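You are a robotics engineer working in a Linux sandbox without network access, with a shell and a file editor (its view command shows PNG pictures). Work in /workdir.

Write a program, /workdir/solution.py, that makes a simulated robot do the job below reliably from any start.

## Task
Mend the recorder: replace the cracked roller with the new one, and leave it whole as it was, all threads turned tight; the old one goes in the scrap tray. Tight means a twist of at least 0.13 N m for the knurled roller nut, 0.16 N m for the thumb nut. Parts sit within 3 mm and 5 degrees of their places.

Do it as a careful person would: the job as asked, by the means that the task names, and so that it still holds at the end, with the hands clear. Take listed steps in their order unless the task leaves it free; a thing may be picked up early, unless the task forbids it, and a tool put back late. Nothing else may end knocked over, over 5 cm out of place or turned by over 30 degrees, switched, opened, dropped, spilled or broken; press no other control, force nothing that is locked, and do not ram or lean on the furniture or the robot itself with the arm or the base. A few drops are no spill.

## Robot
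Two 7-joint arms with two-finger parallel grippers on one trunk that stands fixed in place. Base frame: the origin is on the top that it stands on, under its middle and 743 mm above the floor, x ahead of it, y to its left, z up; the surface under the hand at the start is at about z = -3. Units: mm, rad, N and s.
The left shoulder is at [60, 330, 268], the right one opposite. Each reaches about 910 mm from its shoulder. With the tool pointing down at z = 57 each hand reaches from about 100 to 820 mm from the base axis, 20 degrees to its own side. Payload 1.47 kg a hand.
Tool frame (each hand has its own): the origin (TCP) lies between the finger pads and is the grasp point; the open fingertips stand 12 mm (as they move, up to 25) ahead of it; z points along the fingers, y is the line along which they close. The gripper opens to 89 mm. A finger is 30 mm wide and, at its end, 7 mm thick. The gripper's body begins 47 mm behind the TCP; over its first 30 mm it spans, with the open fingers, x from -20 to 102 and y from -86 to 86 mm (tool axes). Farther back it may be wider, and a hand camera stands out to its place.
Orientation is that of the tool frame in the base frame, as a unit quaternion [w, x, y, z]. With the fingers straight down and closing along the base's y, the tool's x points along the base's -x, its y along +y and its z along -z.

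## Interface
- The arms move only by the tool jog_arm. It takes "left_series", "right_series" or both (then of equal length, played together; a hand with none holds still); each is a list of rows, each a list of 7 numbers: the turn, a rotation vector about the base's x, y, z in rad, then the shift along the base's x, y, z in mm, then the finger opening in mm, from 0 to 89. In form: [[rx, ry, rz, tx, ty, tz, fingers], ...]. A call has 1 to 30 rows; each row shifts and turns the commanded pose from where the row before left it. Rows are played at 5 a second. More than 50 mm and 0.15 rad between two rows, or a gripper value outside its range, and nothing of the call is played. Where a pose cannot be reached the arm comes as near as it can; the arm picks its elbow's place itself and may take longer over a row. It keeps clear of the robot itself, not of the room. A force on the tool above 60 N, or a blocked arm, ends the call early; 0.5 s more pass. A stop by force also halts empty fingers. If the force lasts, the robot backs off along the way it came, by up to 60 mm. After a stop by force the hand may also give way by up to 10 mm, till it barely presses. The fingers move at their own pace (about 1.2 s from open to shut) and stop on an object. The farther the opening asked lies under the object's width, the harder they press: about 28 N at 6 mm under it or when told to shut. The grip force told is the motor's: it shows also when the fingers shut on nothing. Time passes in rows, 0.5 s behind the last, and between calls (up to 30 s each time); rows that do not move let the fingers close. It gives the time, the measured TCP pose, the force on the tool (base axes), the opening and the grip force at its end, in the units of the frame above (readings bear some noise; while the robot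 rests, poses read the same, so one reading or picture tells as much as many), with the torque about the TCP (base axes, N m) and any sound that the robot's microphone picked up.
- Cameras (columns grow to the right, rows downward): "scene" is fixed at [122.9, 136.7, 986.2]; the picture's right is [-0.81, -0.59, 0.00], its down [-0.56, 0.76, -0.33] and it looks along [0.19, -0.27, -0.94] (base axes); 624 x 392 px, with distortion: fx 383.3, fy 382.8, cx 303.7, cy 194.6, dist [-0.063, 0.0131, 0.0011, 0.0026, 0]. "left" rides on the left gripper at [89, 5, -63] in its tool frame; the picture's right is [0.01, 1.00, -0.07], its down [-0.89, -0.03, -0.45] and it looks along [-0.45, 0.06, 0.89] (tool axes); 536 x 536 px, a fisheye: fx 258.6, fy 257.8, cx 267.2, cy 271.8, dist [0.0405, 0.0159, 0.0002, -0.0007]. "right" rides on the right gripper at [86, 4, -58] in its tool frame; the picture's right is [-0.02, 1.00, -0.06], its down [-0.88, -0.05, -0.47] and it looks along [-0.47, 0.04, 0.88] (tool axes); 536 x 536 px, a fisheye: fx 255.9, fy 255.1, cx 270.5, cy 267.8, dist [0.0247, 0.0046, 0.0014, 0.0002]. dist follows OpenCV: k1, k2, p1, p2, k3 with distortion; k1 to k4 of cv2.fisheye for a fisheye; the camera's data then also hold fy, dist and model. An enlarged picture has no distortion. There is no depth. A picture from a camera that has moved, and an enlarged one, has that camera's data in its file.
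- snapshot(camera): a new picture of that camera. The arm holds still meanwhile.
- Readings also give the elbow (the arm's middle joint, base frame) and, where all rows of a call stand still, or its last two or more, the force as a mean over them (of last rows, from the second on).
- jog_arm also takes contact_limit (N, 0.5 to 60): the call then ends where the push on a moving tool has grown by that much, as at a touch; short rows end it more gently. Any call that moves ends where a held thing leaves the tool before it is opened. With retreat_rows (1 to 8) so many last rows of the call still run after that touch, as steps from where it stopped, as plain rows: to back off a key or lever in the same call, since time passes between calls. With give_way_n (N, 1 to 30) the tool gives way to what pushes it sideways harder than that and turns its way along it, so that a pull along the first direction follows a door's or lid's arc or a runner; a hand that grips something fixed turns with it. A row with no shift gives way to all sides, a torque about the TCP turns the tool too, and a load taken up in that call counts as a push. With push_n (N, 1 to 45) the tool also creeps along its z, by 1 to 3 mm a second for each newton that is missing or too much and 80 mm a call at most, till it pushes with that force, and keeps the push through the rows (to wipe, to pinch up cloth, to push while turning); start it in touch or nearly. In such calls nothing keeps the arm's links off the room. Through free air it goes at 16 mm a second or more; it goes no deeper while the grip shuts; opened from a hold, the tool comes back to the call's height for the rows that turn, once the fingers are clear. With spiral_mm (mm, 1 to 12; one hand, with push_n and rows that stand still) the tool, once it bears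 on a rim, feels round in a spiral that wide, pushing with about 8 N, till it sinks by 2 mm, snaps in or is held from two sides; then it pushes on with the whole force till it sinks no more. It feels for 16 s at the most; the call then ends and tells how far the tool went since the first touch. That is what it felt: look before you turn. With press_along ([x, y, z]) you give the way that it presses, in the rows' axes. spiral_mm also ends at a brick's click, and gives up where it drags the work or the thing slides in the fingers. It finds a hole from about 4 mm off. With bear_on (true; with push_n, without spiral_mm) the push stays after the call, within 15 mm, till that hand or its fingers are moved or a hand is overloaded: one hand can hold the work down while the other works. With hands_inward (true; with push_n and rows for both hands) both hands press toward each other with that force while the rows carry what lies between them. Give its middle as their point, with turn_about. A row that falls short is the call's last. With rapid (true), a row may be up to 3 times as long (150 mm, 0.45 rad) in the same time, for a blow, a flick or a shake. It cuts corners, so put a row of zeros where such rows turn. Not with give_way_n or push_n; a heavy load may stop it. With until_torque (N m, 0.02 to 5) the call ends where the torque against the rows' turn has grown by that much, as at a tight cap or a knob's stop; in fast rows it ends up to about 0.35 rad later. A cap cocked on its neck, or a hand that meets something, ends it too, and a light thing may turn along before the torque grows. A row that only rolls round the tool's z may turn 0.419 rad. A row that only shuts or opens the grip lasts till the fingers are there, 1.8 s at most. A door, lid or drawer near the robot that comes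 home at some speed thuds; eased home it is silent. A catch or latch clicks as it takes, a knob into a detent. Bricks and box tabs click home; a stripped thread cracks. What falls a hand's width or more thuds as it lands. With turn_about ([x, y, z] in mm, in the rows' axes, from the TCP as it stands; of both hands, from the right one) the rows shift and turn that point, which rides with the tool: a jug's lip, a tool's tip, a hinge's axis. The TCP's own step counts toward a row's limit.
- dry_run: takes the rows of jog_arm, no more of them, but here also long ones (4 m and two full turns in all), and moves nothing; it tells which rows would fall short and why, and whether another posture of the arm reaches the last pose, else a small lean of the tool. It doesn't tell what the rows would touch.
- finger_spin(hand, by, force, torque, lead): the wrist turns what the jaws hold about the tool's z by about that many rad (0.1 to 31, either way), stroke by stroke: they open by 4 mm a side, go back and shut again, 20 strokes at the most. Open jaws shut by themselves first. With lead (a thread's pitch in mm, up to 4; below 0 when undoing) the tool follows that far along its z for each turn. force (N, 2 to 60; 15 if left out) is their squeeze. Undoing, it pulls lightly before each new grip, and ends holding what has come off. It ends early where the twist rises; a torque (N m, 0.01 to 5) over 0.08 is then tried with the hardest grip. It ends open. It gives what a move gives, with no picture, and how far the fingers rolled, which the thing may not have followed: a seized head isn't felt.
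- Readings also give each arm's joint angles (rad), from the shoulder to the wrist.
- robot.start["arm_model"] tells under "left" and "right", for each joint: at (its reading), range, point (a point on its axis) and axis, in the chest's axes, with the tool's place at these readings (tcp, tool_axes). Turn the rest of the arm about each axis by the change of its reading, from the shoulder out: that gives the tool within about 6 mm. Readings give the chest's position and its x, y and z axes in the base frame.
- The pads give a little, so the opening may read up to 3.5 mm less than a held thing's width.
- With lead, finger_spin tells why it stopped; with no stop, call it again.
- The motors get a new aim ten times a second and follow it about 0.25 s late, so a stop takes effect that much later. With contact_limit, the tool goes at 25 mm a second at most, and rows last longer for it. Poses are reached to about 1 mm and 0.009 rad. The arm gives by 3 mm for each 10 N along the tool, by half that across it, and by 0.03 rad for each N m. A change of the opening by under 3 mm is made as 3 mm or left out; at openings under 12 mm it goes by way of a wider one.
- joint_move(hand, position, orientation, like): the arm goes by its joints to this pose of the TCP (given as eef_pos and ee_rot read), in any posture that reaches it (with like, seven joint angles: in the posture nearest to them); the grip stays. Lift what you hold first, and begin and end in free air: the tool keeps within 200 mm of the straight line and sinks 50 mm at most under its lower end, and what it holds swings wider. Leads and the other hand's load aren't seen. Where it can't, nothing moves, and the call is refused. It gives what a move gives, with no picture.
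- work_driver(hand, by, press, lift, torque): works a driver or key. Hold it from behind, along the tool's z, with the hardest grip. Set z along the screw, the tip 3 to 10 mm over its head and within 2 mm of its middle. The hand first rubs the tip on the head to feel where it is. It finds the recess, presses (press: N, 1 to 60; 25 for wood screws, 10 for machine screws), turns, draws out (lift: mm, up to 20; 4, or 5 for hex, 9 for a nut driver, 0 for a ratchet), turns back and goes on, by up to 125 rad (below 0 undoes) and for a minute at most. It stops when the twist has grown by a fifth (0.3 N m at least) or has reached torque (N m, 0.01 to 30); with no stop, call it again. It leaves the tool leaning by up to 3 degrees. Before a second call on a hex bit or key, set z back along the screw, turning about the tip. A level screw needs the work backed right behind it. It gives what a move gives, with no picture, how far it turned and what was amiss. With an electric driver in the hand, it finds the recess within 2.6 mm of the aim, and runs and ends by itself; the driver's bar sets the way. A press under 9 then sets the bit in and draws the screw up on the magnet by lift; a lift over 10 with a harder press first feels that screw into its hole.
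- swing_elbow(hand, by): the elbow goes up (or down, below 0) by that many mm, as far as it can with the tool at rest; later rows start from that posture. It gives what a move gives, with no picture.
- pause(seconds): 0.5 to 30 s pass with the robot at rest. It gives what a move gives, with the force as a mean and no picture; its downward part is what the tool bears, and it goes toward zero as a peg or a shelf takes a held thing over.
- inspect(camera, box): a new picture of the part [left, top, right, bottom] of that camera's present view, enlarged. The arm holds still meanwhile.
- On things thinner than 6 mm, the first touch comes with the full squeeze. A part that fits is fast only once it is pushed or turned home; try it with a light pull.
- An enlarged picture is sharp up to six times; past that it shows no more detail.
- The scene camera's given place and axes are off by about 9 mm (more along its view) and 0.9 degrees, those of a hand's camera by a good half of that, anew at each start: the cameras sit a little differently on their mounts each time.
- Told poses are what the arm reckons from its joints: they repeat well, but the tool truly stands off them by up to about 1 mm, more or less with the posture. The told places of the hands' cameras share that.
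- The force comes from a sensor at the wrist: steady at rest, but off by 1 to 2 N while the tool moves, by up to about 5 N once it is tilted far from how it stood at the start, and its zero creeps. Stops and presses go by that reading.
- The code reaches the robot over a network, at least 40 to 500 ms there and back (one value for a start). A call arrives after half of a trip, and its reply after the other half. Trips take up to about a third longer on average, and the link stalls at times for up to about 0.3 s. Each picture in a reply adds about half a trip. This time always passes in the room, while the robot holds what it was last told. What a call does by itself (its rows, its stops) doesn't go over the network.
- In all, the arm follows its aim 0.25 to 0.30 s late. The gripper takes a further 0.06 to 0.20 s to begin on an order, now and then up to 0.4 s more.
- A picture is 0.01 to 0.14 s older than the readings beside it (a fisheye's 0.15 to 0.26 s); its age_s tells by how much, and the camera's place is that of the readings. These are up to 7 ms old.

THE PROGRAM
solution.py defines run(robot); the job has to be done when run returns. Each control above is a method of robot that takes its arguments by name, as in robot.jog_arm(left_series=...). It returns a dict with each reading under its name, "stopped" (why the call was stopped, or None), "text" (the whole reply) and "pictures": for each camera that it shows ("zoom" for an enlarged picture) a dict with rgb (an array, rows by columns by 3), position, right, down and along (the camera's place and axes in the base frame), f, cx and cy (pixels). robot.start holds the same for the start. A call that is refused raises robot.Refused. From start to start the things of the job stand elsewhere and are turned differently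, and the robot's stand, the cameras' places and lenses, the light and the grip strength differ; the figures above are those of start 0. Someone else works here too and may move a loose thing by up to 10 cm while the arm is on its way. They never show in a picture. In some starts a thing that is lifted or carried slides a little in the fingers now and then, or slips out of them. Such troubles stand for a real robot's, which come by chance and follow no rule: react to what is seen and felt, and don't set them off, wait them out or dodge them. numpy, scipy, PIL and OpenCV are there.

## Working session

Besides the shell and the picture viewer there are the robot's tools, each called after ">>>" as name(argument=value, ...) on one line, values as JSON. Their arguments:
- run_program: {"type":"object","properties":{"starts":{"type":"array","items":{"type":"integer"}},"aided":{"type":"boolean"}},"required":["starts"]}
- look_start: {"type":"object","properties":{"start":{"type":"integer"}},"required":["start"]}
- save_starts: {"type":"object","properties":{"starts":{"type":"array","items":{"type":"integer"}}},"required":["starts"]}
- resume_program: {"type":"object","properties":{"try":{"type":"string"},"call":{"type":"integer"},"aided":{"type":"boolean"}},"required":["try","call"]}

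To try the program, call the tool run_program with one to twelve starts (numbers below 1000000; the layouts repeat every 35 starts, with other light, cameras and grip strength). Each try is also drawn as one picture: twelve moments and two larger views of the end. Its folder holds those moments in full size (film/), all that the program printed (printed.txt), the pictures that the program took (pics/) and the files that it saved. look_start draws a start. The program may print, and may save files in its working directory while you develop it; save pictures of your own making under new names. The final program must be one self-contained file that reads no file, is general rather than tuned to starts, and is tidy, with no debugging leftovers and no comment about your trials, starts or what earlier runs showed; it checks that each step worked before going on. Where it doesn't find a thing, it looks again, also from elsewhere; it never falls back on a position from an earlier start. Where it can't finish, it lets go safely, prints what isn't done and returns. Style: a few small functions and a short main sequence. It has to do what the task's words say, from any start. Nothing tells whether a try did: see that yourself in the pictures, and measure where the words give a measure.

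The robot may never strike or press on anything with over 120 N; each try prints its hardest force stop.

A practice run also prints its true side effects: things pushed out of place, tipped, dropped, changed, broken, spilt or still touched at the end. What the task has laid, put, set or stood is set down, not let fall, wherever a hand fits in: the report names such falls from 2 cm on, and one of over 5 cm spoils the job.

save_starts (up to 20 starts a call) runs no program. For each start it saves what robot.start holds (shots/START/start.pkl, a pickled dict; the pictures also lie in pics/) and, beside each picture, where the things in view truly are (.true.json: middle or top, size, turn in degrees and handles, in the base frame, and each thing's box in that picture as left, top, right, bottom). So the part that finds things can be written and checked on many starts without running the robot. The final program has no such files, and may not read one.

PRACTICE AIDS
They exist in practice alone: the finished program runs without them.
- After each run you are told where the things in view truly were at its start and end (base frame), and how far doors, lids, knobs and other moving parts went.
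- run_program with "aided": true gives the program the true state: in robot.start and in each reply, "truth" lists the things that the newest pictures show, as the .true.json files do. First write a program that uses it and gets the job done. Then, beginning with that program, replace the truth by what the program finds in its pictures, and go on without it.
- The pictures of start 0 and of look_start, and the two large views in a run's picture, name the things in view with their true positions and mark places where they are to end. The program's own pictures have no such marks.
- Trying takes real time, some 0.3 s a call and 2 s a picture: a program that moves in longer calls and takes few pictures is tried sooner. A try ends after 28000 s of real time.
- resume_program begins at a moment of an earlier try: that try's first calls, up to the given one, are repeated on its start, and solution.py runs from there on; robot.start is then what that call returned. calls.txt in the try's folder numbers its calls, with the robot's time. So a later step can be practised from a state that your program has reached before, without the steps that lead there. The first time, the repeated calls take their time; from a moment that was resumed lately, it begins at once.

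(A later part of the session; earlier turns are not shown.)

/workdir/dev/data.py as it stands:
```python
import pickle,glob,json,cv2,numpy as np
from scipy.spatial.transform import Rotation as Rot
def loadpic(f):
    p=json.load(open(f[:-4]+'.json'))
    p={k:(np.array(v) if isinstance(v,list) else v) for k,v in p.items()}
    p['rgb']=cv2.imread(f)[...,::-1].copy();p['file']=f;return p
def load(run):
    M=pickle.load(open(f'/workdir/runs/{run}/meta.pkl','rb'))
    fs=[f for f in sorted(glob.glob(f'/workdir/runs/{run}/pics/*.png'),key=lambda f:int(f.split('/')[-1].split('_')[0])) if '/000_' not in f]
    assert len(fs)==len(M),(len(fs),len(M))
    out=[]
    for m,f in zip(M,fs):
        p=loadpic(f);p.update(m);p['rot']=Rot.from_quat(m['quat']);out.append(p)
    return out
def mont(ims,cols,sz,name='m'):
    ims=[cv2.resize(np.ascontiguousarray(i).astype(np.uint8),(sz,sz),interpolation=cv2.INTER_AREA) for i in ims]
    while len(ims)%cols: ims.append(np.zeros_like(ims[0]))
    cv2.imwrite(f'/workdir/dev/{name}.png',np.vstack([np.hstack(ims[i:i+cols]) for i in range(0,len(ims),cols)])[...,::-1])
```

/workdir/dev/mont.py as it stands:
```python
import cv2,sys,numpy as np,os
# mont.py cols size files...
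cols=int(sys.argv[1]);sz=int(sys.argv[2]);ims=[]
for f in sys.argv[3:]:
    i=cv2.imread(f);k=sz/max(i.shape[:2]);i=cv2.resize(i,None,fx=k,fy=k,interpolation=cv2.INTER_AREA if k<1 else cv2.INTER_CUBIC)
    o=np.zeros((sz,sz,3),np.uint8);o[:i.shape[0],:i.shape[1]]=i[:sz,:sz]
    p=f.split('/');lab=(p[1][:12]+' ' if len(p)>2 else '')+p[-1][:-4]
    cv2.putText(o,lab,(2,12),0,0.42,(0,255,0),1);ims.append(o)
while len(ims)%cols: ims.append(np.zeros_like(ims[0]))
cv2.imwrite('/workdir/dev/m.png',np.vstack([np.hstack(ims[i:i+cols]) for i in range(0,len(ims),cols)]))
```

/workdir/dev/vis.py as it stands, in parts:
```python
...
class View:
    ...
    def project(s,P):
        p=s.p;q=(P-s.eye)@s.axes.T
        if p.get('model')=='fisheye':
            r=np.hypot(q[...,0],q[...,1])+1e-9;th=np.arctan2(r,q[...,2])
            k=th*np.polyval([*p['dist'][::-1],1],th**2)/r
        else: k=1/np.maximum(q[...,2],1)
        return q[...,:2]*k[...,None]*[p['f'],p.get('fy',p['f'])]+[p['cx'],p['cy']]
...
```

View /workdir/dev/m.png

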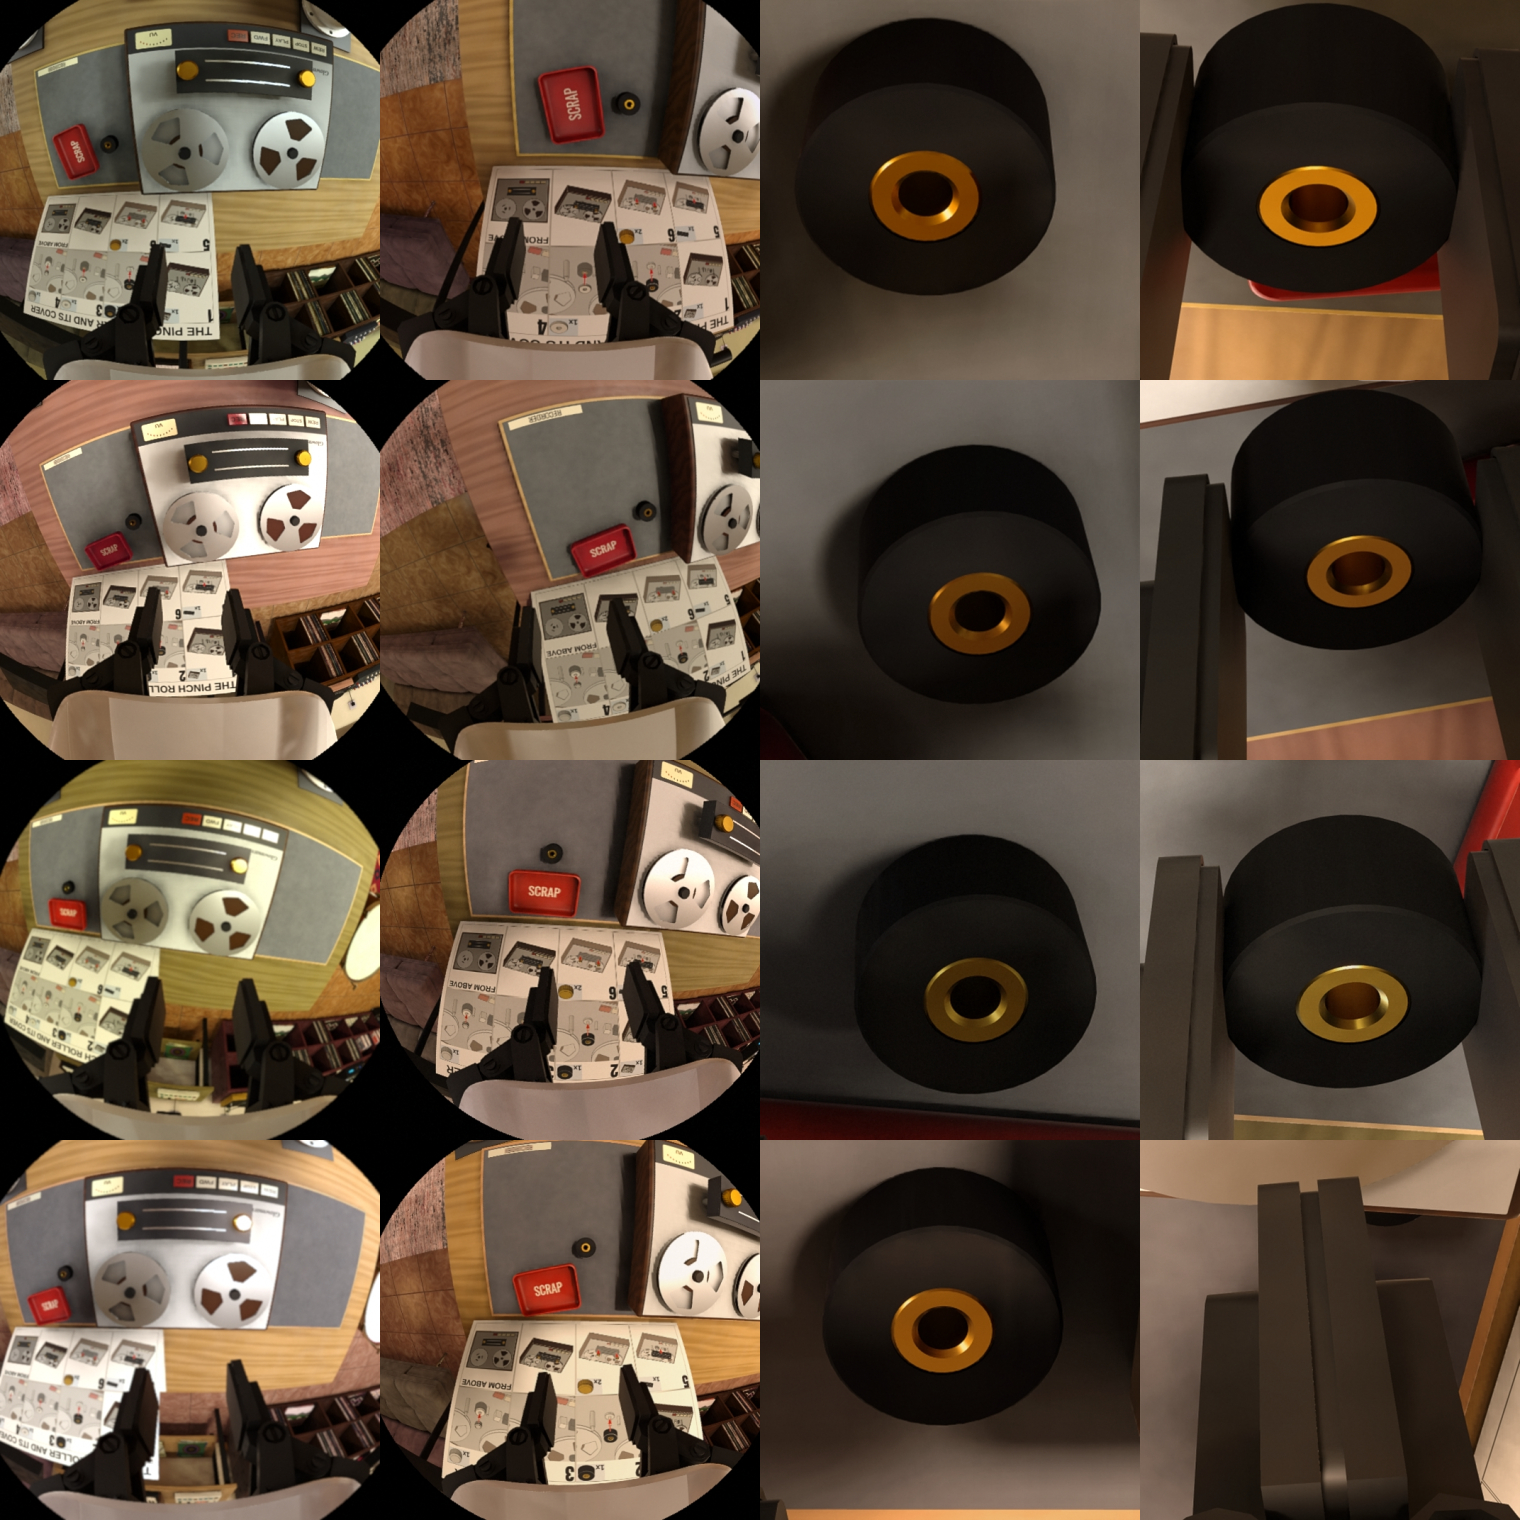

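```bash
cd /workdir; python3 dev/mont.py 5 300 runs/006_start0/pics/138_zoom.png runs/007_start0/pics/{139_zoom,148_right,149_zoom,150_zoom}.png runs/008_start0/pics/{174,175,180,181,184}_zoom.png runs/009_start0/pics/{241,242,250,259,260,268,276,277,294,295}_zoom.png runs/010_start0/pics/{312,355,361}_zoom.png runs/011_start0/pics/376_zoom.png runs/007_start0/pics/157_right.png
```

```text
(no output)
```

View /workdir/dev/m.png

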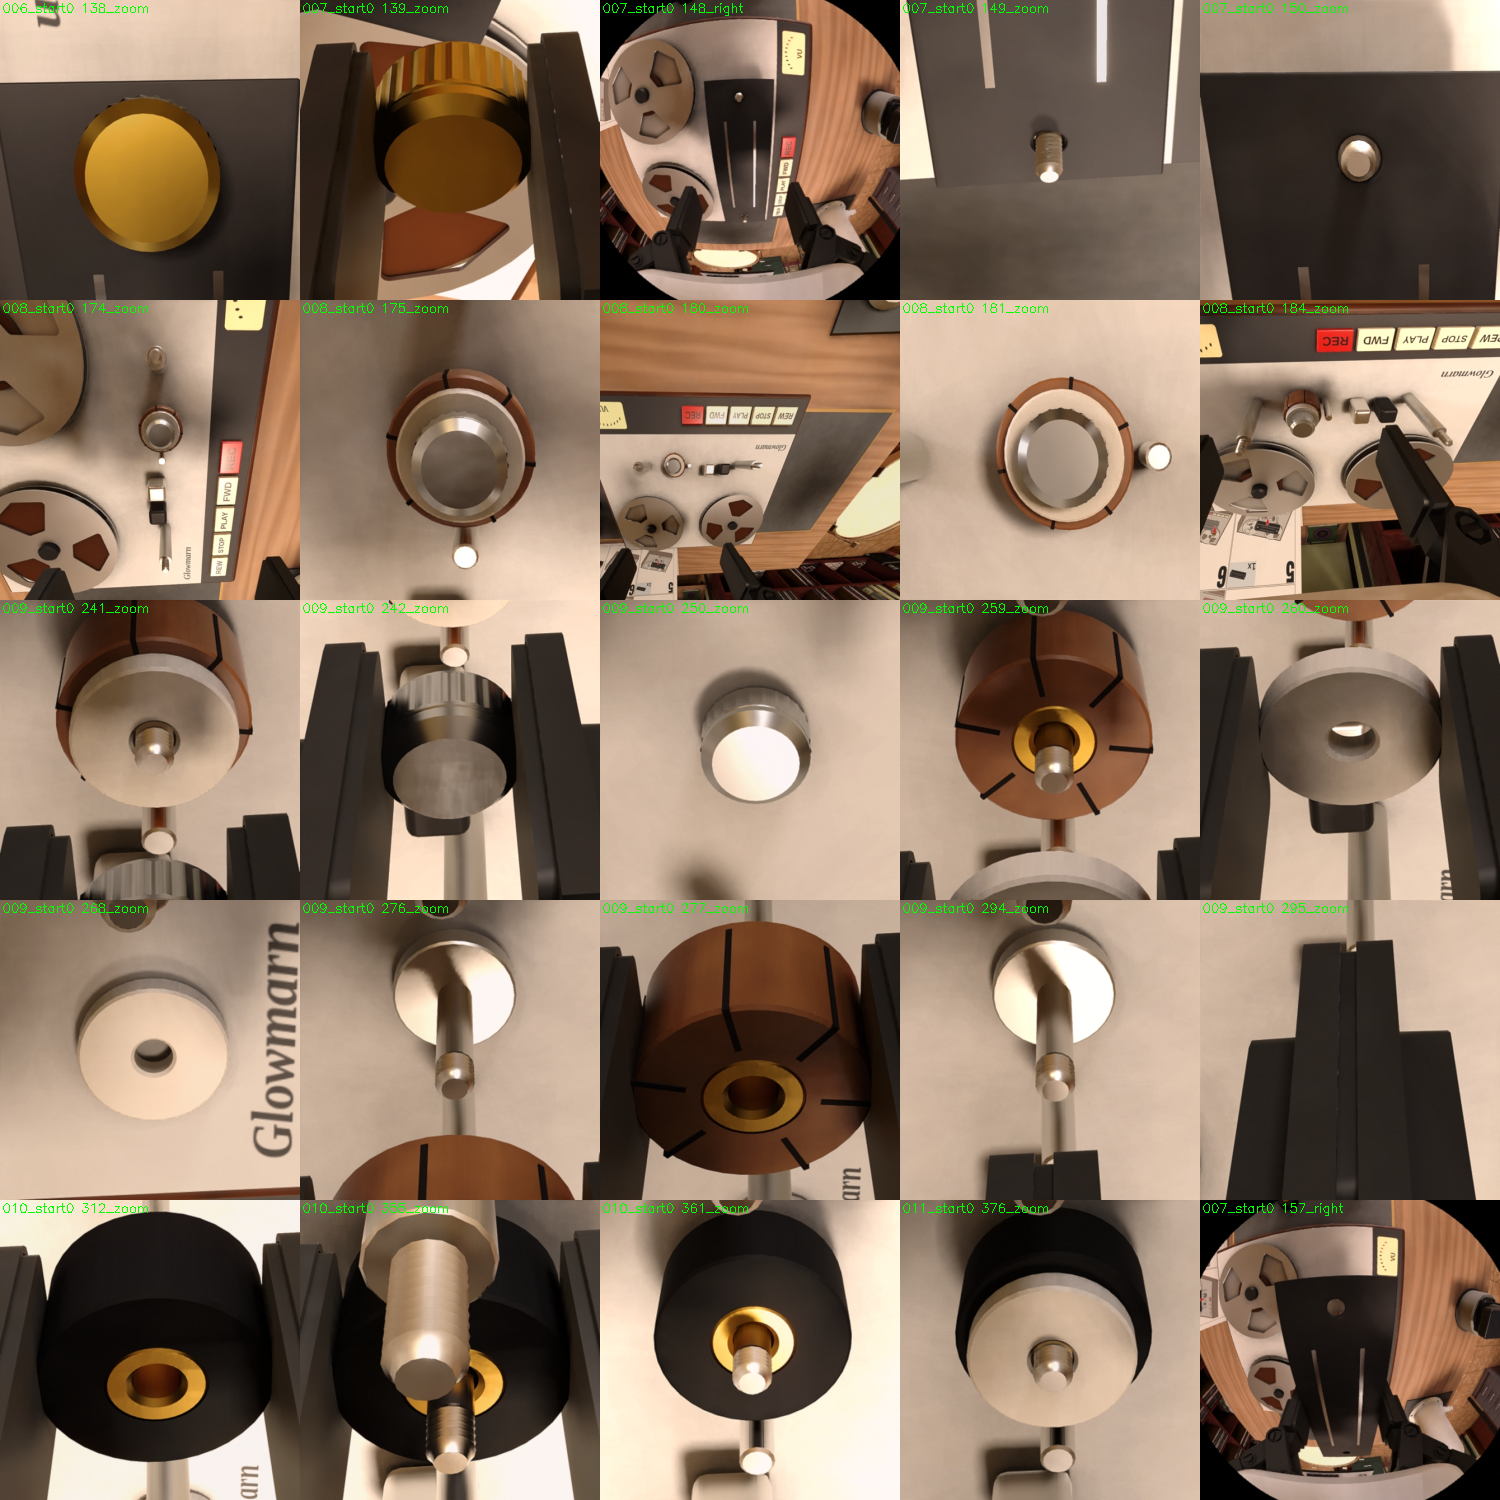

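```bash
cd /workdir; grep -h -A1 "^touch" runs/013_start1/printed.txt | cut -c1-260 | head; python3 - <<'E'
import pickle,json,numpy as np
np.set_printoptions(precision=1,suppress=True,linewidth=200)
for s in range(0,35):
    d=pickle.load(open(f'shots/{s}/start.pkl','rb'))
    T={}
    for c in('scene','left','right'):
        for t in json.load(open(f'shots/{s}/pics/000_{c}.true.json'))['things']:
            if 'centre' in t: T[(t['name'],tuple(t['centre']))]=t
    g=lambda n:[t for (m,_),t in T.items() if m==n]
    n=sorted(g('thumb nut'),key=lambda t:t['centre'][1]);c=g('head cover')[0]
    a,b=[np.array(t['centre']) for t in n];k=np.linalg.norm(b-a)/145;ey=(b-a)/np.linalg.norm(b-a);ex=np.cross(ey,[0,0,1]);o=(a+b)/2
    ds=[np.linalg.norm((o+ex*x+ey*y)[:2]-[60,330]) for x,y in((80,290),(160,225),(160,350))]
    bd=g('recorder work board')[0];bc=np.array(bd['centre'])-o
    print(s,d['left_eef_pos'],d['right_eef_pos'],'k%.3f'%k,[t['foot_top_z'][0]-c['foot_top_z'][1] for t in n],np.array(ds),'board rear %.0f left %.0f'%(bc@ex+bd['size'][1]/2,bc@ey+bd['size'][0]/2),'h %.1f'%((n[0]['foot_top_z'][1]-bd['foot_top_z'][1])/k))
E
grep -h "new roller" runs/013_start32/printed.txt | cut -c1-150 | uniq | head
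```

```text
touch t 27.6 p [257.8  49.1 165.3] aim [0. 0. 0.] yaw 0.1 z [-0.004 -0.   ] op 0.0 22.1 F [-0.4  0.7  0.7] M [-0.03, 0.01, 0.0] j7 -2.328 ["stopped in row 10 (left hand): the force on the tool changed by as much as was asked; the commanded pose now lies on the
[258.  49. 141.]
touch t 30.6 p [257.5  49.2 165.3] aim [0. 0. 0.] yaw 0.1 z [0.008 0.002] op 0.0 21.8 F [-0.1  0.6  0.7] M [-0.02, 0.03, 0.0] j7 -2.32 ["stopped in row 7 (left hand): the force on the tool changed by as much as was asked; the commanded pose now lies on the row
cal t 39.0 p [258.3  49.  201.3] aim [-0.2  0.  -0.2] yaw 0.0 z [0.    0.002] op 88.6 0.1 F [-0.2 -0.3  0.4] M [0.05, -0.04, -0.01] j7 -2.047 
--
touch t 61.8 p [251.  202.2 164.6] aim [0. 0. 0.] yaw -0.0 z [-0.002 -0.002] op 0.0 22.0 F [0.3 0.1 1.1] M [-0.03, 0.04, 0.02] j7 -1.688 ["stopped in row 11 (right hand): the force on the tool changed by as much as was asked; the commanded pose now lies on the
[251. 202. 141.]
touch t 65.0 p [251.  202.5 164.9] aim [0. 0. 0.] yaw -0.0 z [0.004 0.004] op 0.0 22.0 F [ 0.1 -0.2  0.9] M [-0.03, 0.02, 0.01] j7 -1.684 ["stopped in row 9 (right hand): the force on the tool changed by as much as was asked; the commanded pose now lies on the
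      new roller [377.0, -108.0, 13.0] [34.0, 34.0, 18.0] 46.0 0 [4.0, 22.0]
0 [382.4, 83.3, 378.5] [377.8, -267.7, 328.5] k1.001 [0.0, 0.0] [343.  427.2 428. ] board rear 208 left 413 h 128.9
1 [350.8, 174.7, 393.4] [371.2, -126.1, 337.8] k1.056 [0.0, 0.0] [275.9 345.2 371.1] board rear 208 left 412 h 129.7
2 [418.1, 197.9, 319.1] [368.0, -133.5, 338.5] k0.958 [0.0, 0.0] [361.9 431.7 455.7] board rear 206 left 404 h 128.4
3 [397.3, 237.4, 330.7] [380.0, -92.6, 394.9] k1.018 [0.0, 0.0] [281.2 354.9 374.4] board rear 208 left 413 h 128.6
4 [328.3, 213.4, 401.2] [459.3, -58.1, 351.9] k0.975 [0.0, 0.0] [265.2 336.4 359.8] board rear 205 left 407 h 128.2
5 [366.2, 138.8, 418.5] [366.1, -138.4, 403.5] k0.996 [0.0, 0.0] [278.3 361.3 365.7] board rear 215 left 425 h 128.5
6 [376.8, 108.4, 351.3] [356.5, -162.3, 339.9] k0.946 [0.0, 0.0] [393.3 467.2 484.7] board rear 208 left 404 h 129.0
7 [352.0, 171.6, 387.2] [377.5, -104.2, 425.5] k1.042 [-1.0, -1.0] [263.1 343.6 352.7] board rear 218 left 428 h 129.6
8 [327.0, 215.3, 400.4] [382.8, -82.3, 385.4] k1.073 [0.0, 0.0] [260.3 337.7 351.9] board rear 210 left 398 h 128.6
9 [365.2, 141.8, 348.8] [376.0, -111.0, 319.8] k0.982 [0.0, 0.0] [285.2 364.4 375.2] board rear 206 left 415 h 129.3
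10 [405.1, 222.5, 389.2] [379.5, -97.6, 404.3] k1.030 [0.0, 0.0] [251.9 327.8 344.6] board rear 209 left 410 h 129.2
11 [365.7, 139.3, 345.5] [347.5, -180.1, 351.8] k1.028 [0.0, 0.0] [248.4 327.4 339.4] board rear 216 left 398 h 129.4
12 [331.0, 208.8, 399.7] [376.4, -107.1, 306.2] k0.922 [0.0, 0.0] [247.  330.1 335.2] board rear 205 left 406 h 128.0
13 [372.8, 120.3, 388.7] [364.5, -143.2, 393.6] k0.977 [0.0, 0.0] [277.7 362.9 363.3] board rear 212 left 404 h 127.9
14 [381.6, 88.4, 351.0] [330.6, -210.0, 370.8] k0.989 [0.0, 0.0] [317.3 396.6 406.5] board rear 205 left 413 h 129.5
15 [384.3, 74.6, 411.5] [397.6, -236.0, 322.9] k0.968 [0.0, 0.0] [380.2 458.7 468.9] board rear 211 left 429 h 129.2
16 [455.7, 79.9, 379.0] [386.0, -254.3, 334.4] k1.052 [0.0, 0.0] [345.5 429.  431. ] board rear 220 left 430 h 129.3
17 [414.1, 206.9, 319.5] [384.8, -76.4, 360.1] k0.922 [0.0, 0.0] [319.  394.  410.8] board rear 202 left 402 h 130.1
18 [367.7, 134.9, 426.7] [365.4, -140.4, 421.4] k1.069 [0.0, 0.0] [363.9 435.1 457.1] board rear 219 left 409 h 130.0
19 [385.9, 68.2, 321.4] [337.5, -198.8, 364.2] k1.054 [0.0, 0.0] [385.4 465.4 473. ] board rear 209 left 403 h 129.1
20 [410.5, 213.8, 362.8] [372.9, -120.8, 332.4] k0.947 [0.0, 0.0] [263.7 339.2 356.4] board rear 213 left 424 h 128.8
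21 [384.8, 72.1, 399.2] [424.5, -252.5, 426.7] k1.049 [0.0, 0.0] [281.2 367.3 365.9] board rear 217 left 430 h 129.7
22 [379.4, 97.5, 335.7] [372.3, -274.9, 364.9] k0.990 [0.0, 0.0] [318.  403.  402.7] board rear 212 left 426 h 129.3
23 [352.1, 171.8, 380.3] [385.1, -74.3, 374.1] k1.064 [0.0, 0.0] [291.3 368.9 382.2] board rear 219 left 426 h 127.9
24 [330.2, 211.2, 350.6] [379.2, -99.4, 323.2] k1.046 [0.0, 0.0] [274.8 354.2 364.9] board rear 211 left 412 h 129.1
25 [409.3, 218.2, 392.0] [370.8, -125.1, 370.9] k1.028 [0.0, 0.0] [330.4 408.  420.5] board rear 210 left 407 h 128.4
26 [385.7, 68.4, 347.5] [364.5, -382.4, 378.0] k1.024 [0.0, 0.0] [404.3 487.7 488.9] board rear 217 left 413 h 128.9
27 [364.2, 143.6, 363.0] [455.7, -201.5, 313.9] k0.961 [0.0, 0.0] [320.5 391.  414.6] board rear 213 left 398 h 128.0
28 [381.6, 87.8, 357.0] [322.7, -222.3, 374.3] k0.960 [0.0, 0.0] [353.9 432.7 442.9] board rear 210 left 422 h 129.2
29 [361.6, 150.7, 356.3] [353.8, -168.2, 336.8] k0.968 [0.0, 0.0] [369.4 441.4 462.1] board rear 209 left 405 h 129.1
30 [342.5, 190.0, 358.8] [383.6, -77.8, 357.1] k0.975 [0.0, 0.0] [279.2 352.9 372.4] board rear 204 left 425 h 129.2
31 [341.9, 190.9, 407.5] [372.6, -119.4, 379.6] k0.934 [0.0, 0.0] [321.4 391.6 415.5] board rear 206 left 402 h 129.5
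32 [360.0, 153.5, 389.3] [361.1, -150.8, 375.9] k0.979 [0.0, 0.0] [348.9 424.7 439.8] board rear 214 left 415 h 128.6
33 [352.9, 170.3, 349.1] [352.1, -171.5, 349.3] k0.948 [0.0, 0.0] [377.7 448.2 471. ] board rear 206 left 426 h 128.7
34 [477.4, 318.8, 312.5] [379.7, -95.1, 322.7] k1.030 [0.0, 0.0] [287.4 362.3 379.8] board rear 218 left 414 h 129.2
      new roller [355.0, -182.0, 19.0] [32.0, 32.0, 17.0] 163.0 0 [10.0, 27.0]
      new roller [433.0, -141.0, 19.0] [32.0, 32.0, 17.0] 158.0 0 [10.0, 27.0]
      new roller [433.0, -141.0, 18.0] [32.0, 32.0, 17.0] 158.0 0 [10.0, 27.0]
```

```bash
cd /workdir; cat > dev/see.py <<'E'
from itertools import product

import cv2
import numpy as np
from scipy import ndimage
from scipy.optimize import least_squares, minimize
from scipy.spatial.transform import Rotation

PLAN = 480
UP = np.array([0.0, 0.0, 1.0])

def arc(radius, depth=0.0, start=-180, end=180):
    angles = np.radians(np.arange(start, end + 1, 10))
    return np.c_[radius * np.cos(angles), radius * np.sin(angles), np.full(len(angles), -depth)]


def mirrored(curve):
    return curve, curve * [1, -1, 1]


def strokes(*curves):
    return np.concatenate([np.stack([curve[:-1], curve[1:]], 1) for curve in curves])


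def unit(vector):
    return vector / np.linalg.norm(vector)


def bearing(vector):
    return np.arctan2(vector[1], vector[0])


def placed(points, pose):
    return points @ Rotation.from_euler("zxy", pose[3:]).as_matrix().T + pose[:3]


class Plan:
    """A picture redrawn as seen from above, true to scale on the level of `centre`."""

    def __init__(self, picture, eye, axes, centre, half):
        self.eye, self.centre, self.step = eye, np.array(centre), 2 * half / PLAN
        rays = (self.point(np.dstack(np.indices((PLAN, PLAN)))) - eye) @ axes.T
        pixels = rays[..., :2] / np.maximum(rays[..., 2:], 1) * picture["f"] + [picture["cx"], picture["cy"]]
        self.rgb = cv2.remap(np.float32(picture["rgb"]), np.float32(pixels), None, cv2.INTER_LINEAR,
                             borderMode=cv2.BORDER_REPLICATE)

    def point(self, cells):
        return self.centre + (np.asarray(cells) - PLAN / 2) * self.step @ np.eye(3)[:2]

    def edges(self, blur):
        """Edges as complex numbers: twice their direction, and their strength against the surroundings."""
        along_x, along_y = np.gradient(cv2.GaussianBlur(np.sqrt(self.rgb + 8), (0, 0), blur), axis=(0, 1))
        slope = (along_x + 1j * along_y) * blur
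        energy = (np.abs(slope) ** 2).sum(-1) + 1e-9
        around = 3 * cv2.GaussianBlur(energy, (0, 0), 2.5 * blur) + 0.08 ** 2
        return np.complex64(-(slope ** 2).sum(-1) / np.sqrt(energy * around))

    def trace(self, outline, pose):
        """The cells on which an outline's strokes fall, and their directions in the form of edges()."""
        rays = placed(outline, pose) - self.eye
        ends = self.eye - self.centre + rays * (self.centre[2] - self.eye[2]) / rays[..., 2:]
        run = (ends[:, 1] - ends[:, 0]) @ [1, 1j, 0]
        return ends.mean(1)[:, :2] / self.step + PLAN / 2, np.exp(2j * np.angle(run))

    def scan(self, outline, reach, yaws, sizes=(1.0,)):
        """The likeliest poses of an outline within `reach` of the centre, best first."""
        field, span, found = self.edges(2.5), int(reach / self.step), []
        for yaw, size in product(yaws, sizes):
            cells, directions = self.trace(outline * size, np.r_[self.centre, yaw, 0, 0])
            stencil = np.zeros_like(field)
            np.add.at(stencil, tuple(np.clip(cells.round().astype(int), 0, PLAN - 1).T), directions)
            pair = [np.dstack([f.real, f.imag]) for f in (field, stencil[span:-span, span:-span])]
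            scores = cv2.matchTemplate(*pair, cv2.TM_CCORR)
            peaks = (scores == cv2.dilate(scores, np.ones((25, 25)))) & (scores >= 0.5 * scores.max())
            for cell in np.argwhere(peaks):
                found.append((scores[tuple(cell)] / len(cells), np.r_[self.point(cell + span), yaw, 0, 0], size))
        return sorted(found, key=lambda item: -item[0])

    def refine(self, outline, pose, freedom):
        """Fit an outline closely. `freedom` weighs x, y, distance from the camera, yaw and two tilts."""
        ways = np.eye(6)
        ways[2, :3] = unit(pose[:3] - self.eye)
        ways = (ways * np.c_[freedom])[np.nonzero(freedom)]
        for blur in (2.5, 1.0):
            field = self.edges(blur)

            def misfit(change):
                cells, directions = self.trace(outline, pose + change @ ways)
                return -(ndimage.map_coordinates(field, cells.T, order=1) / directions).real.mean()

            simplex = np.eye(len(ways) + 1, len(ways), -1) * blur * self.step
            best = minimize(misfit, simplex[0], method="Nelder-Mead",
                            options={"initial_simplex": simplex, "xatol": 0.005, "fatol": 0.001})
            pose = pose + best.x @ ways
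        return pose, -best.fun


def mount_error(sightings, tops):
    """Camera shift and turn (tool axes) and the two nut tops that make all rays meet."""
    def misses(x):
        nuts = np.c_[x[6:].reshape(2, 2), tops[:, 2]]
        rows = [np.cross(nuts[i] - eye - tool.apply(x[:3]), (tool * Rotation.from_rotvec(x[3:6] / 500)).apply(ray))
                for i, eye, tool, ray in sightings]
        return np.concatenate([x[:6] / 50, *rows])

    best = least_squares(misses, np.r_[np.zeros(6), tops[:, :2].ravel()], loss="soft_l1", f_scale=0.15)
    return best.x[:3], best.x[3:6] / 500, np.c_[best.x[6:].reshape(2, 2), tops[:, 2]], np.linalg.norm(best.fun[6:].reshape(-1, 3), axis=1)
E
cat >> dev/data.py <<'E'
def overlay(plan,outline,pose,text=''):
    im=np.clip(255*(plan.rgb/255)**.7,0,255).astype(np.uint8).copy()
    for c in plan.trace(outline,pose)[0]: cv2.circle(im,(int(np.clip(c[1],-1e4,1e4)*16),int(np.clip(c[0],-1e4,1e4)*16)),22,(0,255,0),-1,cv2.LINE_AA,4)
    cv2.putText(im,text,(4,26),0,.9,(0,255,255),2);return im
def cam(p,fix):
    return p['position']+p['rot'].apply(fix[:3]),Rot.from_rotvec(p['rot'].apply(fix[3:])).apply([p['right'],p['down'],p['along']])
E
cat > dev/t_cal2.py <<'E'
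import sys,re,time;sys.path.insert(0,'dev')
from data import *;from see import *
np.set_printoptions(precision=2,suppress=True,linewidth=200)
OUT={};ims=[]
SH=strokes(arc(9.3),arc(11.3,2,50,310))
for s in (1,2,3,4,5,6,8,11,13,15,26,32):
    D=load(f'013_start{s}');t0=time.time()
    tz=[float(re.search(r'p \[(.*?)\]',l)[1].split()[2])-24.3 for l in open(f'runs/013_start{s}/printed.txt') if l.startswith('touch')]
    for side,z in(('left',tz[0]),('right',tz[2])):
        Z=[p for p in D if p['kind']=='zoom' and p['tag']=='cal' and p['side']==side]
        T=np.array([Z[0]['at'],Z[1]['at']]);T[:,2]=z;k=np.linalg.norm(T[1]-T[0])/145;obs=[];sc=[]
        for i,p in enumerate(Z):
            if i==2:continue
            pl=Plan(p,*cam(p,np.zeros(6)),T[i%2],28)
            _,pose,size=pl.scan(SH*k,14,[bearing(pl.eye-pl.centre)],np.arange(.88,1.13,.04))[0]
            pose,q=pl.refine(SH*k*size,pose,[1,1,8,0,0,0]);sc.append(q)
            if q>.3:obs.append((i%2,p['position'],p['rot'],p['rot'].inv().apply(unit(pose[:3]-pl.eye))))
            if q<.45 or (s==1 and i<4): ims.append(overlay(pl,SH*k*size,pose,f'{s}{side[0]}{i} {q:.2f}'))
        a,b,nuts,r=mount_error(obs,T)
        print(s,side,a,np.degrees(b),(nuts-T)[:,:2].ravel(),'res %.2f %.2f'%(np.sqrt((r**2).mean()),r.max()),'sc %.2f %.2f'%(min(sc),max(sc)),'d %.1f'%np.linalg.norm(nuts[1]-nuts[0]),'%.1fs'%(time.time()-t0))
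        OUT[s,side]=np.r_[a,b],nuts
pickle.dump(OUT,open('dev/cal13.pkl','wb'));mont(ims[:24],6,250)
E
python3 dev/t_cal2.py
```

```text
1 left [-1.26 -2.    1.48] [ 0.32  0.25 -0.23] [ 0.15 -0.61  0.13 -0.1 ] res 0.14 0.24 sc 0.61 0.86 d 153.7 1.8s
1 right [-2.27  2.   -4.53] [-0.14  0.27  0.31] [ 0.21 -1.19  0.8  -0.47] res 1.90 6.07 sc 0.31 0.86 d 153.8 3.6s
2 left [-1.49  3.14  2.82] [-0.07 -0.22 -0.47] [ 0.48 -0.33  0.37 -0.49] res 0.24 0.63 sc 0.64 0.89 d 138.8 1.9s
2 right [ -0.51   4.02 -17.11] [0.45 0.57 0.06] [ 0.63 -0.83  0.57 -0.82] res 0.36 0.93 sc 0.13 0.85 d 138.9 3.6s
3 left [ 8.11  0.92 -9.04] [ 0.94  0.44 -0.25] [-0.52 -0.45 -0.21  0.01] res 0.14 0.20 sc 0.65 0.84 d 148.1 1.6s
3 right [ 5.75 -2.66 -0.52] [ 0.54 -0.68 -0.26] [-0.59 -0.61 -0.13 -0.51] res 0.20 0.37 sc 0.62 0.85 d 147.7 3.2s
4 left [ 1.32  1.85 -5.04] [-0.31  0.13 -0.33] [ 0.36  0.22 -0.04  0.02] res 0.17 0.33 sc 0.68 0.87 d 141.3 1.5s
4 right [-3.33  2.81  1.69] [ 0.33 -0.1  -0.04] [ 0.22  0.15 -0.28 -0.02] res 0.43 1.10 sc 0.47 0.84 d 141.3 2.9s
5 left [ 2.72  4.14 -9.21] [-0.19  0.22  0.2 ] [ 0.02 -0.02  0.25  0.12] res 0.17 0.39 sc 0.68 0.89 d 144.5 1.4s
5 right [-5.21 -2.26 -1.12] [ 0.42  0.15 -0.1 ] [-0.22  0.09  0.12  0.07] res 0.13 0.26 sc 0.36 0.79 d 144.3 2.9s
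6 left [-4.36 -4.11  6.95] [ 0.47  0.57 -0.52] [ 0.54 -0.56  0.31 -0.23] res 0.22 0.41 sc 0.27 0.86 d 137.4 1.6s
6 right [-2.73 -3.9   8.  ] [-0.17 -0.28 -0.04] [ 0.7  -0.28  0.81 -0.47] res 0.14 0.33 sc 0.56 0.86 d 136.9 3.1s
8 left [-4.2  -0.93 -0.02] [-0.12  0.11 -0.  ] [ 0.23  0.42 -0.19  0.01] res 0.14 0.26 sc 0.55 0.84 d 155.2 1.6s
8 right [ 5.17  3.06 -0.28] [-0.2  -0.15  0.08] [-0.15  0.39 -0.7   0.12] res 0.16 0.46 sc 0.51 0.84 d 155.4 3.3s
11 left [5.62 3.42 1.31] [-0.06  0.13  0.1 ] [-0.18  0.23  0.27  0.55] res 0.20 0.35 sc 0.65 0.86 d 149.3 1.5s
11 right [ 4.35 -1.38  2.5 ] [ 0.32  0.19 -0.5 ] [-0.34 -0.27 -0.1   0.44] res 0.74 2.37 sc 0.58 0.89 d 149.7 3.0s
13 left [-7.15 -4.97  7.  ] [-0.51 -0.11 -0.71] [-0.28  0.51  0.4  -0.24] res 0.25 0.49 sc 0.60 0.82 d 140.9 1.6s
13 right [ 2.51 -0.2  -2.21] [0.24 0.27 0.21] [-0.91  0.29  0.24 -0.65] res 0.22 0.47 sc 0.69 0.87 d 140.6 3.1s
15 left [-6.34  1.53 10.59] [0.02 0.37 0.08] [-0.01 -0.53 -0.51 -0.16] res 0.37 1.02 sc 0.26 0.82 d 140.6 1.6s
15 right [ 2.56 -1.76  0.84] [0.25 0.27 0.02] [-0.4  -0.84 -1.   -0.63] res 0.20 0.33 sc 0.52 0.85 d 140.4 3.1s
26 left [-0.77 -2.39  4.23] [ 0.11 -0.07 -0.34] [ 0.12  0.3   0.19 -0.27] res 0.23 0.62 sc 0.54 0.83 d 147.9 1.5s
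26 right [-2.91  2.75  3.47] [ 0.18  0.12 -0.07] [-0.33  0.31 -0.87  0.07] res 0.19 0.44 sc 0.57 0.87 d 148.1 2.9s
32 left [-3.64  5.29  6.15] [ 0.58 -0.26 -0.13] [-0.21 -0.06 -0.04 -0.16] res 0.16 0.32 sc 0.60 0.80 d 141.9 1.6s
32 right [-5.04  0.32  1.04] [-0.27  0.09 -0.06] [ 0.1   0.21 -0.22  0.03] res 0.16 0.28 sc 0.65 0.84 d 141.8 3.1s
```

View /workdir/dev/m.png

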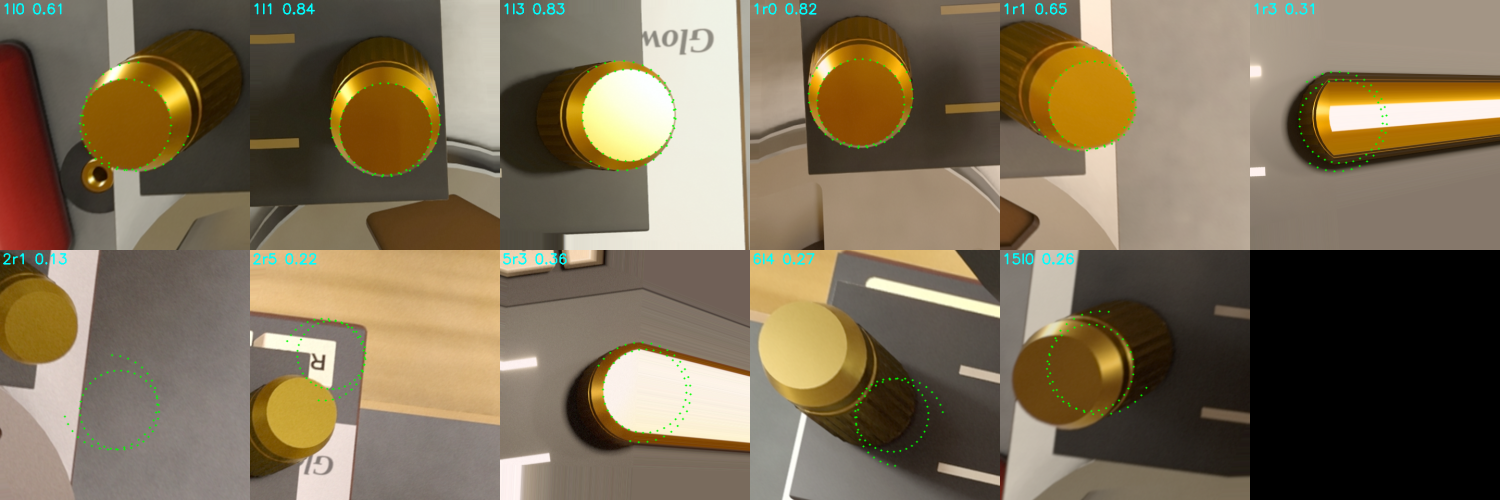

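```bash
cd /workdir; cat >> dev/data.py <<'E'
def rdmap(items,rs,ds,a0,a1):
    """mean edge score of arcs over (radius, depth); items = (plan, pose, k)"""
    from see import strokes,arc,ndimage
    S=np.zeros((len(ds),len(rs)))
    for pl,pose,k in items:
        f=pl.edges(1.0);u=strokes(arc(1,0,a0,a1))
        for i,d in enumerate(ds):
            o=(u[None]*rs[:,None,None,None]-[0,0,d]).reshape(-1,2,3)*k
            c,dr=pl.trace(o,pose);S[i]+=(ndimage.map_coordinates(f,c.T,order=1)/dr).real.reshape(len(rs),-1).mean(1)
    S/=len(items)
    pk=np.argwhere((S==ndimage.maximum_filter(S,7))&(S>.3))
    return sorted([(round(float(S[i,j]),2),round(float(rs[j]),2),round(float(ds[i]),2)) for i,j in pk],reverse=True)[:8]
def pinhole(p,at,fov=100,n=900):
    import coarse
    a=np.array(at)-p['position'];a/=np.linalg.norm(a);r=np.cross(p['down'],a);r/=np.linalg.norm(r);d=np.cross(a,r);f=n/2/np.tan(np.radians(fov/2))
    v,u=np.indices((n,n));P=p['position']+100*(a+((u-n/2)/f)[...,None]*r+((v-n/2)/f)[...,None]*d)
    return dict(p,rgb=cv2.remap(p['rgb'],coarse.project(p,P).astype(np.float32),None,cv2.INTER_CUBIC),right=r,down=d,along=a,f=f,cx=n/2,cy=n/2)
E
cat > /tmp/a.py <<'E'
import sys,re,time;sys.path.insert(0,'dev')
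from data import *;from see import *
np.set_printoptions(precision=2,suppress=True,linewidth=200)
C=pickle.load(open('dev/cal13.pkl','rb'));it=[];it2=[];ims=[]
SH=strokes(arc(9.3),arc(11.3,2,50,310));RO=strokes(arc(6.65),arc(4.2),arc(16,.5,90,270))
acc=[];deck=[]
for s in (1,3,4,5,6,8,11,13,15,26,32):
    D=load(f'013_start{s}')
    for p in D:
        fix,T=C[s,p['side']];k=np.linalg.norm(T[1]-T[0])/145
        if p['kind']=='zoom' and p['tag']=='cal' and s<8:
            t=T[np.linalg.norm(T-p['at'],axis=1).argmin()];pl=Plan(p,*cam(p,fix),t,22)
            pose,q=pl.refine(SH*k,np.r_[t,bearing(pl.eye-t),0,0],[1,1,0,0,0,0])
            if q>.6:it.append((pl,pose,k))
        if p['kind']=='zoom' and p['tag']=='new':
            t=np.r_[p['at'][:2],T[0,2]-112*k];pl=Plan(p,*cam(p,fix),t,36)
            _,pose,size=pl.scan(RO*k,6,[bearing(pl.eye-pl.centre)])[0]
            pose,q=pl.refine(RO*k,pose,[1,1,0,0,0,0])
            if q>.4:it2.append((pl,pose,k))
    p=[p for p in D if p['tag']=='survey'][0];fix,T=C[s,'left'];k=np.linalg.norm(T[1]-T[0])/145
    for dz,half,L in((13,120,acc),(62,240,deck)):
        c=T.mean(0)-[0,0,dz*k];q=pinhole(p,c);pl=Plan(q,*cam(q,fix),c,half*k)
        L.append(cv2.warpAffine(pl.rgb,cv2.getRotationMatrix2D((240,240),90-np.degrees(bearing(T[1]-T[0])),1),(480,480)))
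print('thumb',len(it),rdmap(it,np.arange(8,12.5,.05),np.arange(-1,5,.1),-180,180),rdmap(it,np.arange(8,12.5,.05),np.arange(-1,15,.1),-80,80))
print('roller',len(it2),rdmap(it2,np.arange(2.5,17,.05),np.arange(-2,3,.1),-180,180),rdmap(it2,np.arange(15,17,.05),np.arange(14,19,.1),-80,80))
A=np.mean(acc,0);g=A.mean(-1)
def ed(v):
    d=np.abs(np.gradient(np.sqrt(v+8)));i=np.where((d==ndimage.maximum_filter1d(d,5))&(d>.3))[0];i=i[(i>0)&(i<479)]
    return (i+(d[i-1]-d[i+1])/(2*(d[i-1]-2*d[i]+d[i+1]))-240)*.5
print(ed(g[:,180:300].mean(1)),ed(g[195:205].mean(0)),ed(g[219:222].mean(0)),ed(g[259:262].mean(0)))
mont([A,np.mean(deck,0)],2,720)
E
python3 /tmp/a.py
```

```text
thumb 0 [] []
roller 0 [] []
[-110.98  -27.29  -14.09  -11.11   10.     12.98   26.33] [-118.76  -86.57   85.43  118.27] [-86.63  68.73  72.99  85.71] [-86.7  -53.19  52.02  85.35]/workdir/dev/data.py:34: RuntimeWarning: invalid value encountered in divide
  S/=len(items)
```

View /workdir/dev/m.png

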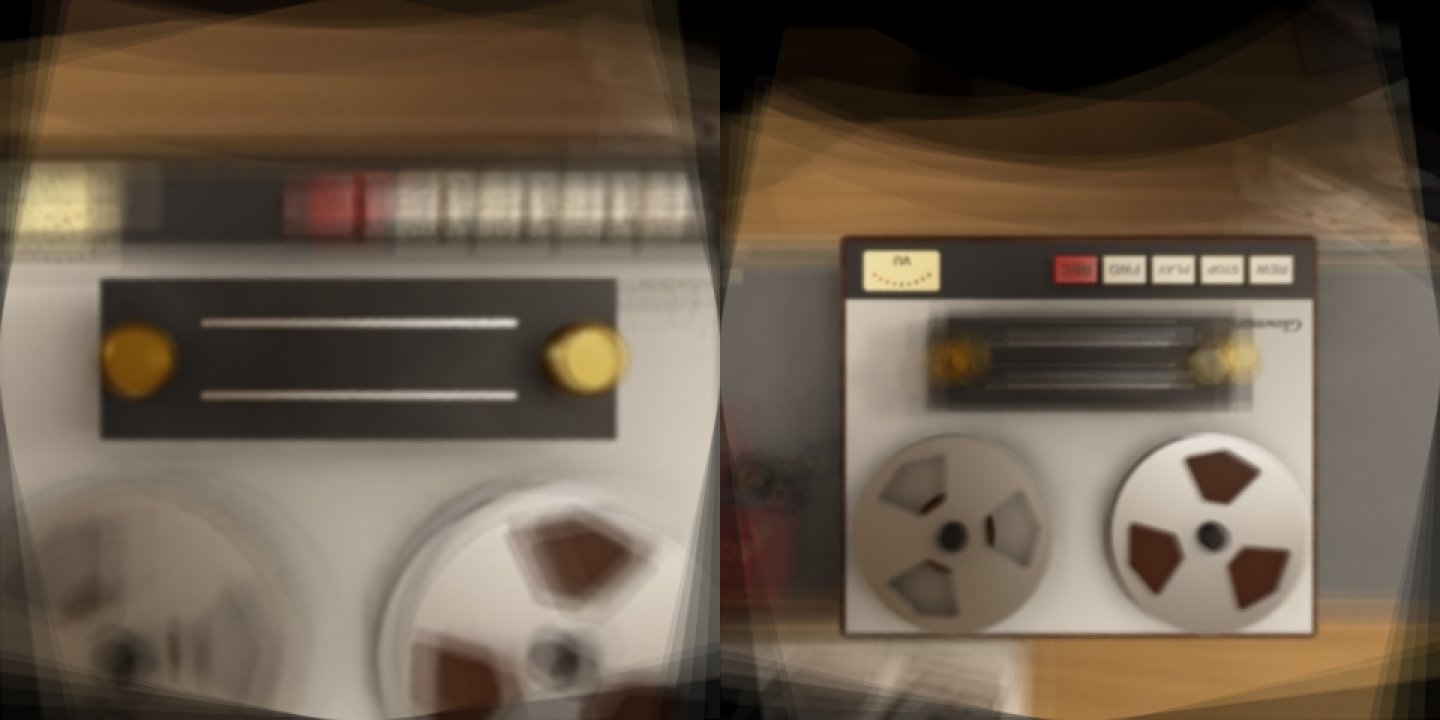

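```bash
cd /workdir; cat > /tmp/b.py <<'E'
import sys,re,time;sys.path.insert(0,'dev')
from data import *;from see import *
C=pickle.load(open('dev/cal13.pkl','rb'));ims=[]
SH=strokes(arc(9.3),arc(11.3,2,50,310))
s=3
for p in load(f'013_start{s}')[:12]:
    fix,T=C[s,p['side']];k=np.linalg.norm(T[1]-T[0])/145
    if p['kind']=='zoom':
        t=T[np.linalg.norm(T-p['at'],axis=1).argmin()];pl=Plan(p,*cam(p,fix),t,22)
        pose,q=pl.refine(SH*k,np.r_[t,bearing(pl.eye-t),0,0],[1,1,0,0,0,0]);print(p['cx'],p['cy'],p['rgb'].shape,t,pose,q);ims.append(overlay(pl,SH*k,pose))
mont(ims,8,180)
E
python3 /tmp/b.py
```

```text
1182.4 146.8 (536, 536, 3) [308.47952359  67.54803806 138.1       ] [308.43538965  67.71674914 138.1          2.27579926   0.
   0.        ] 0.40276317106374315
229.1 309.4 (536, 536, 3) [280.78887805 213.01421905 138.1       ] [281.16045587 213.20617418 138.1         -3.08274762   0.
   0.        ] 0.38037324323218336
576.1 1512.2 (536, 536, 3) [308.47952359  67.54803806 138.1       ] [308.81298949  67.83288402 138.1          2.00119356   0.
   0.        ] 0.26712753199540906
246.2 286.4 (536, 536, 3) [280.78887805 213.01421905 138.1       ] [280.58232569 213.00943581 138.1         -1.52894102   0.
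   0.        ] 0.4205292692209427
-707.1 440.3 (536, 536, 3) [308.47952359  67.54803806 138.1       ] [308.76796501  67.77502449 138.1          1.16200163   0.
   0.        ] 0.4584487216598021
240.4 298.2 (536, 536, 3) [280.78887805 213.01421905 138.1       ] [2.80528337e+02 2.13232866e+02 1.38100000e+02 3.74872930e-02
 0.00000000e+00 0.00000000e+00] 0.395330964017612
242.2 531.5 (536, 536, 3) [308.47952359  67.54803806 138.1       ] [308.42732362  67.13358398 138.1          1.29129698   0.
   0.        ] 0.4023473458560533
720.1 1102.8 (536, 536, 3) [280.78887805 213.01421905 138.1       ] [280.44971744 213.27339139 138.1         -0.80626325   0.
   0.        ] 0.3965955074801368
```

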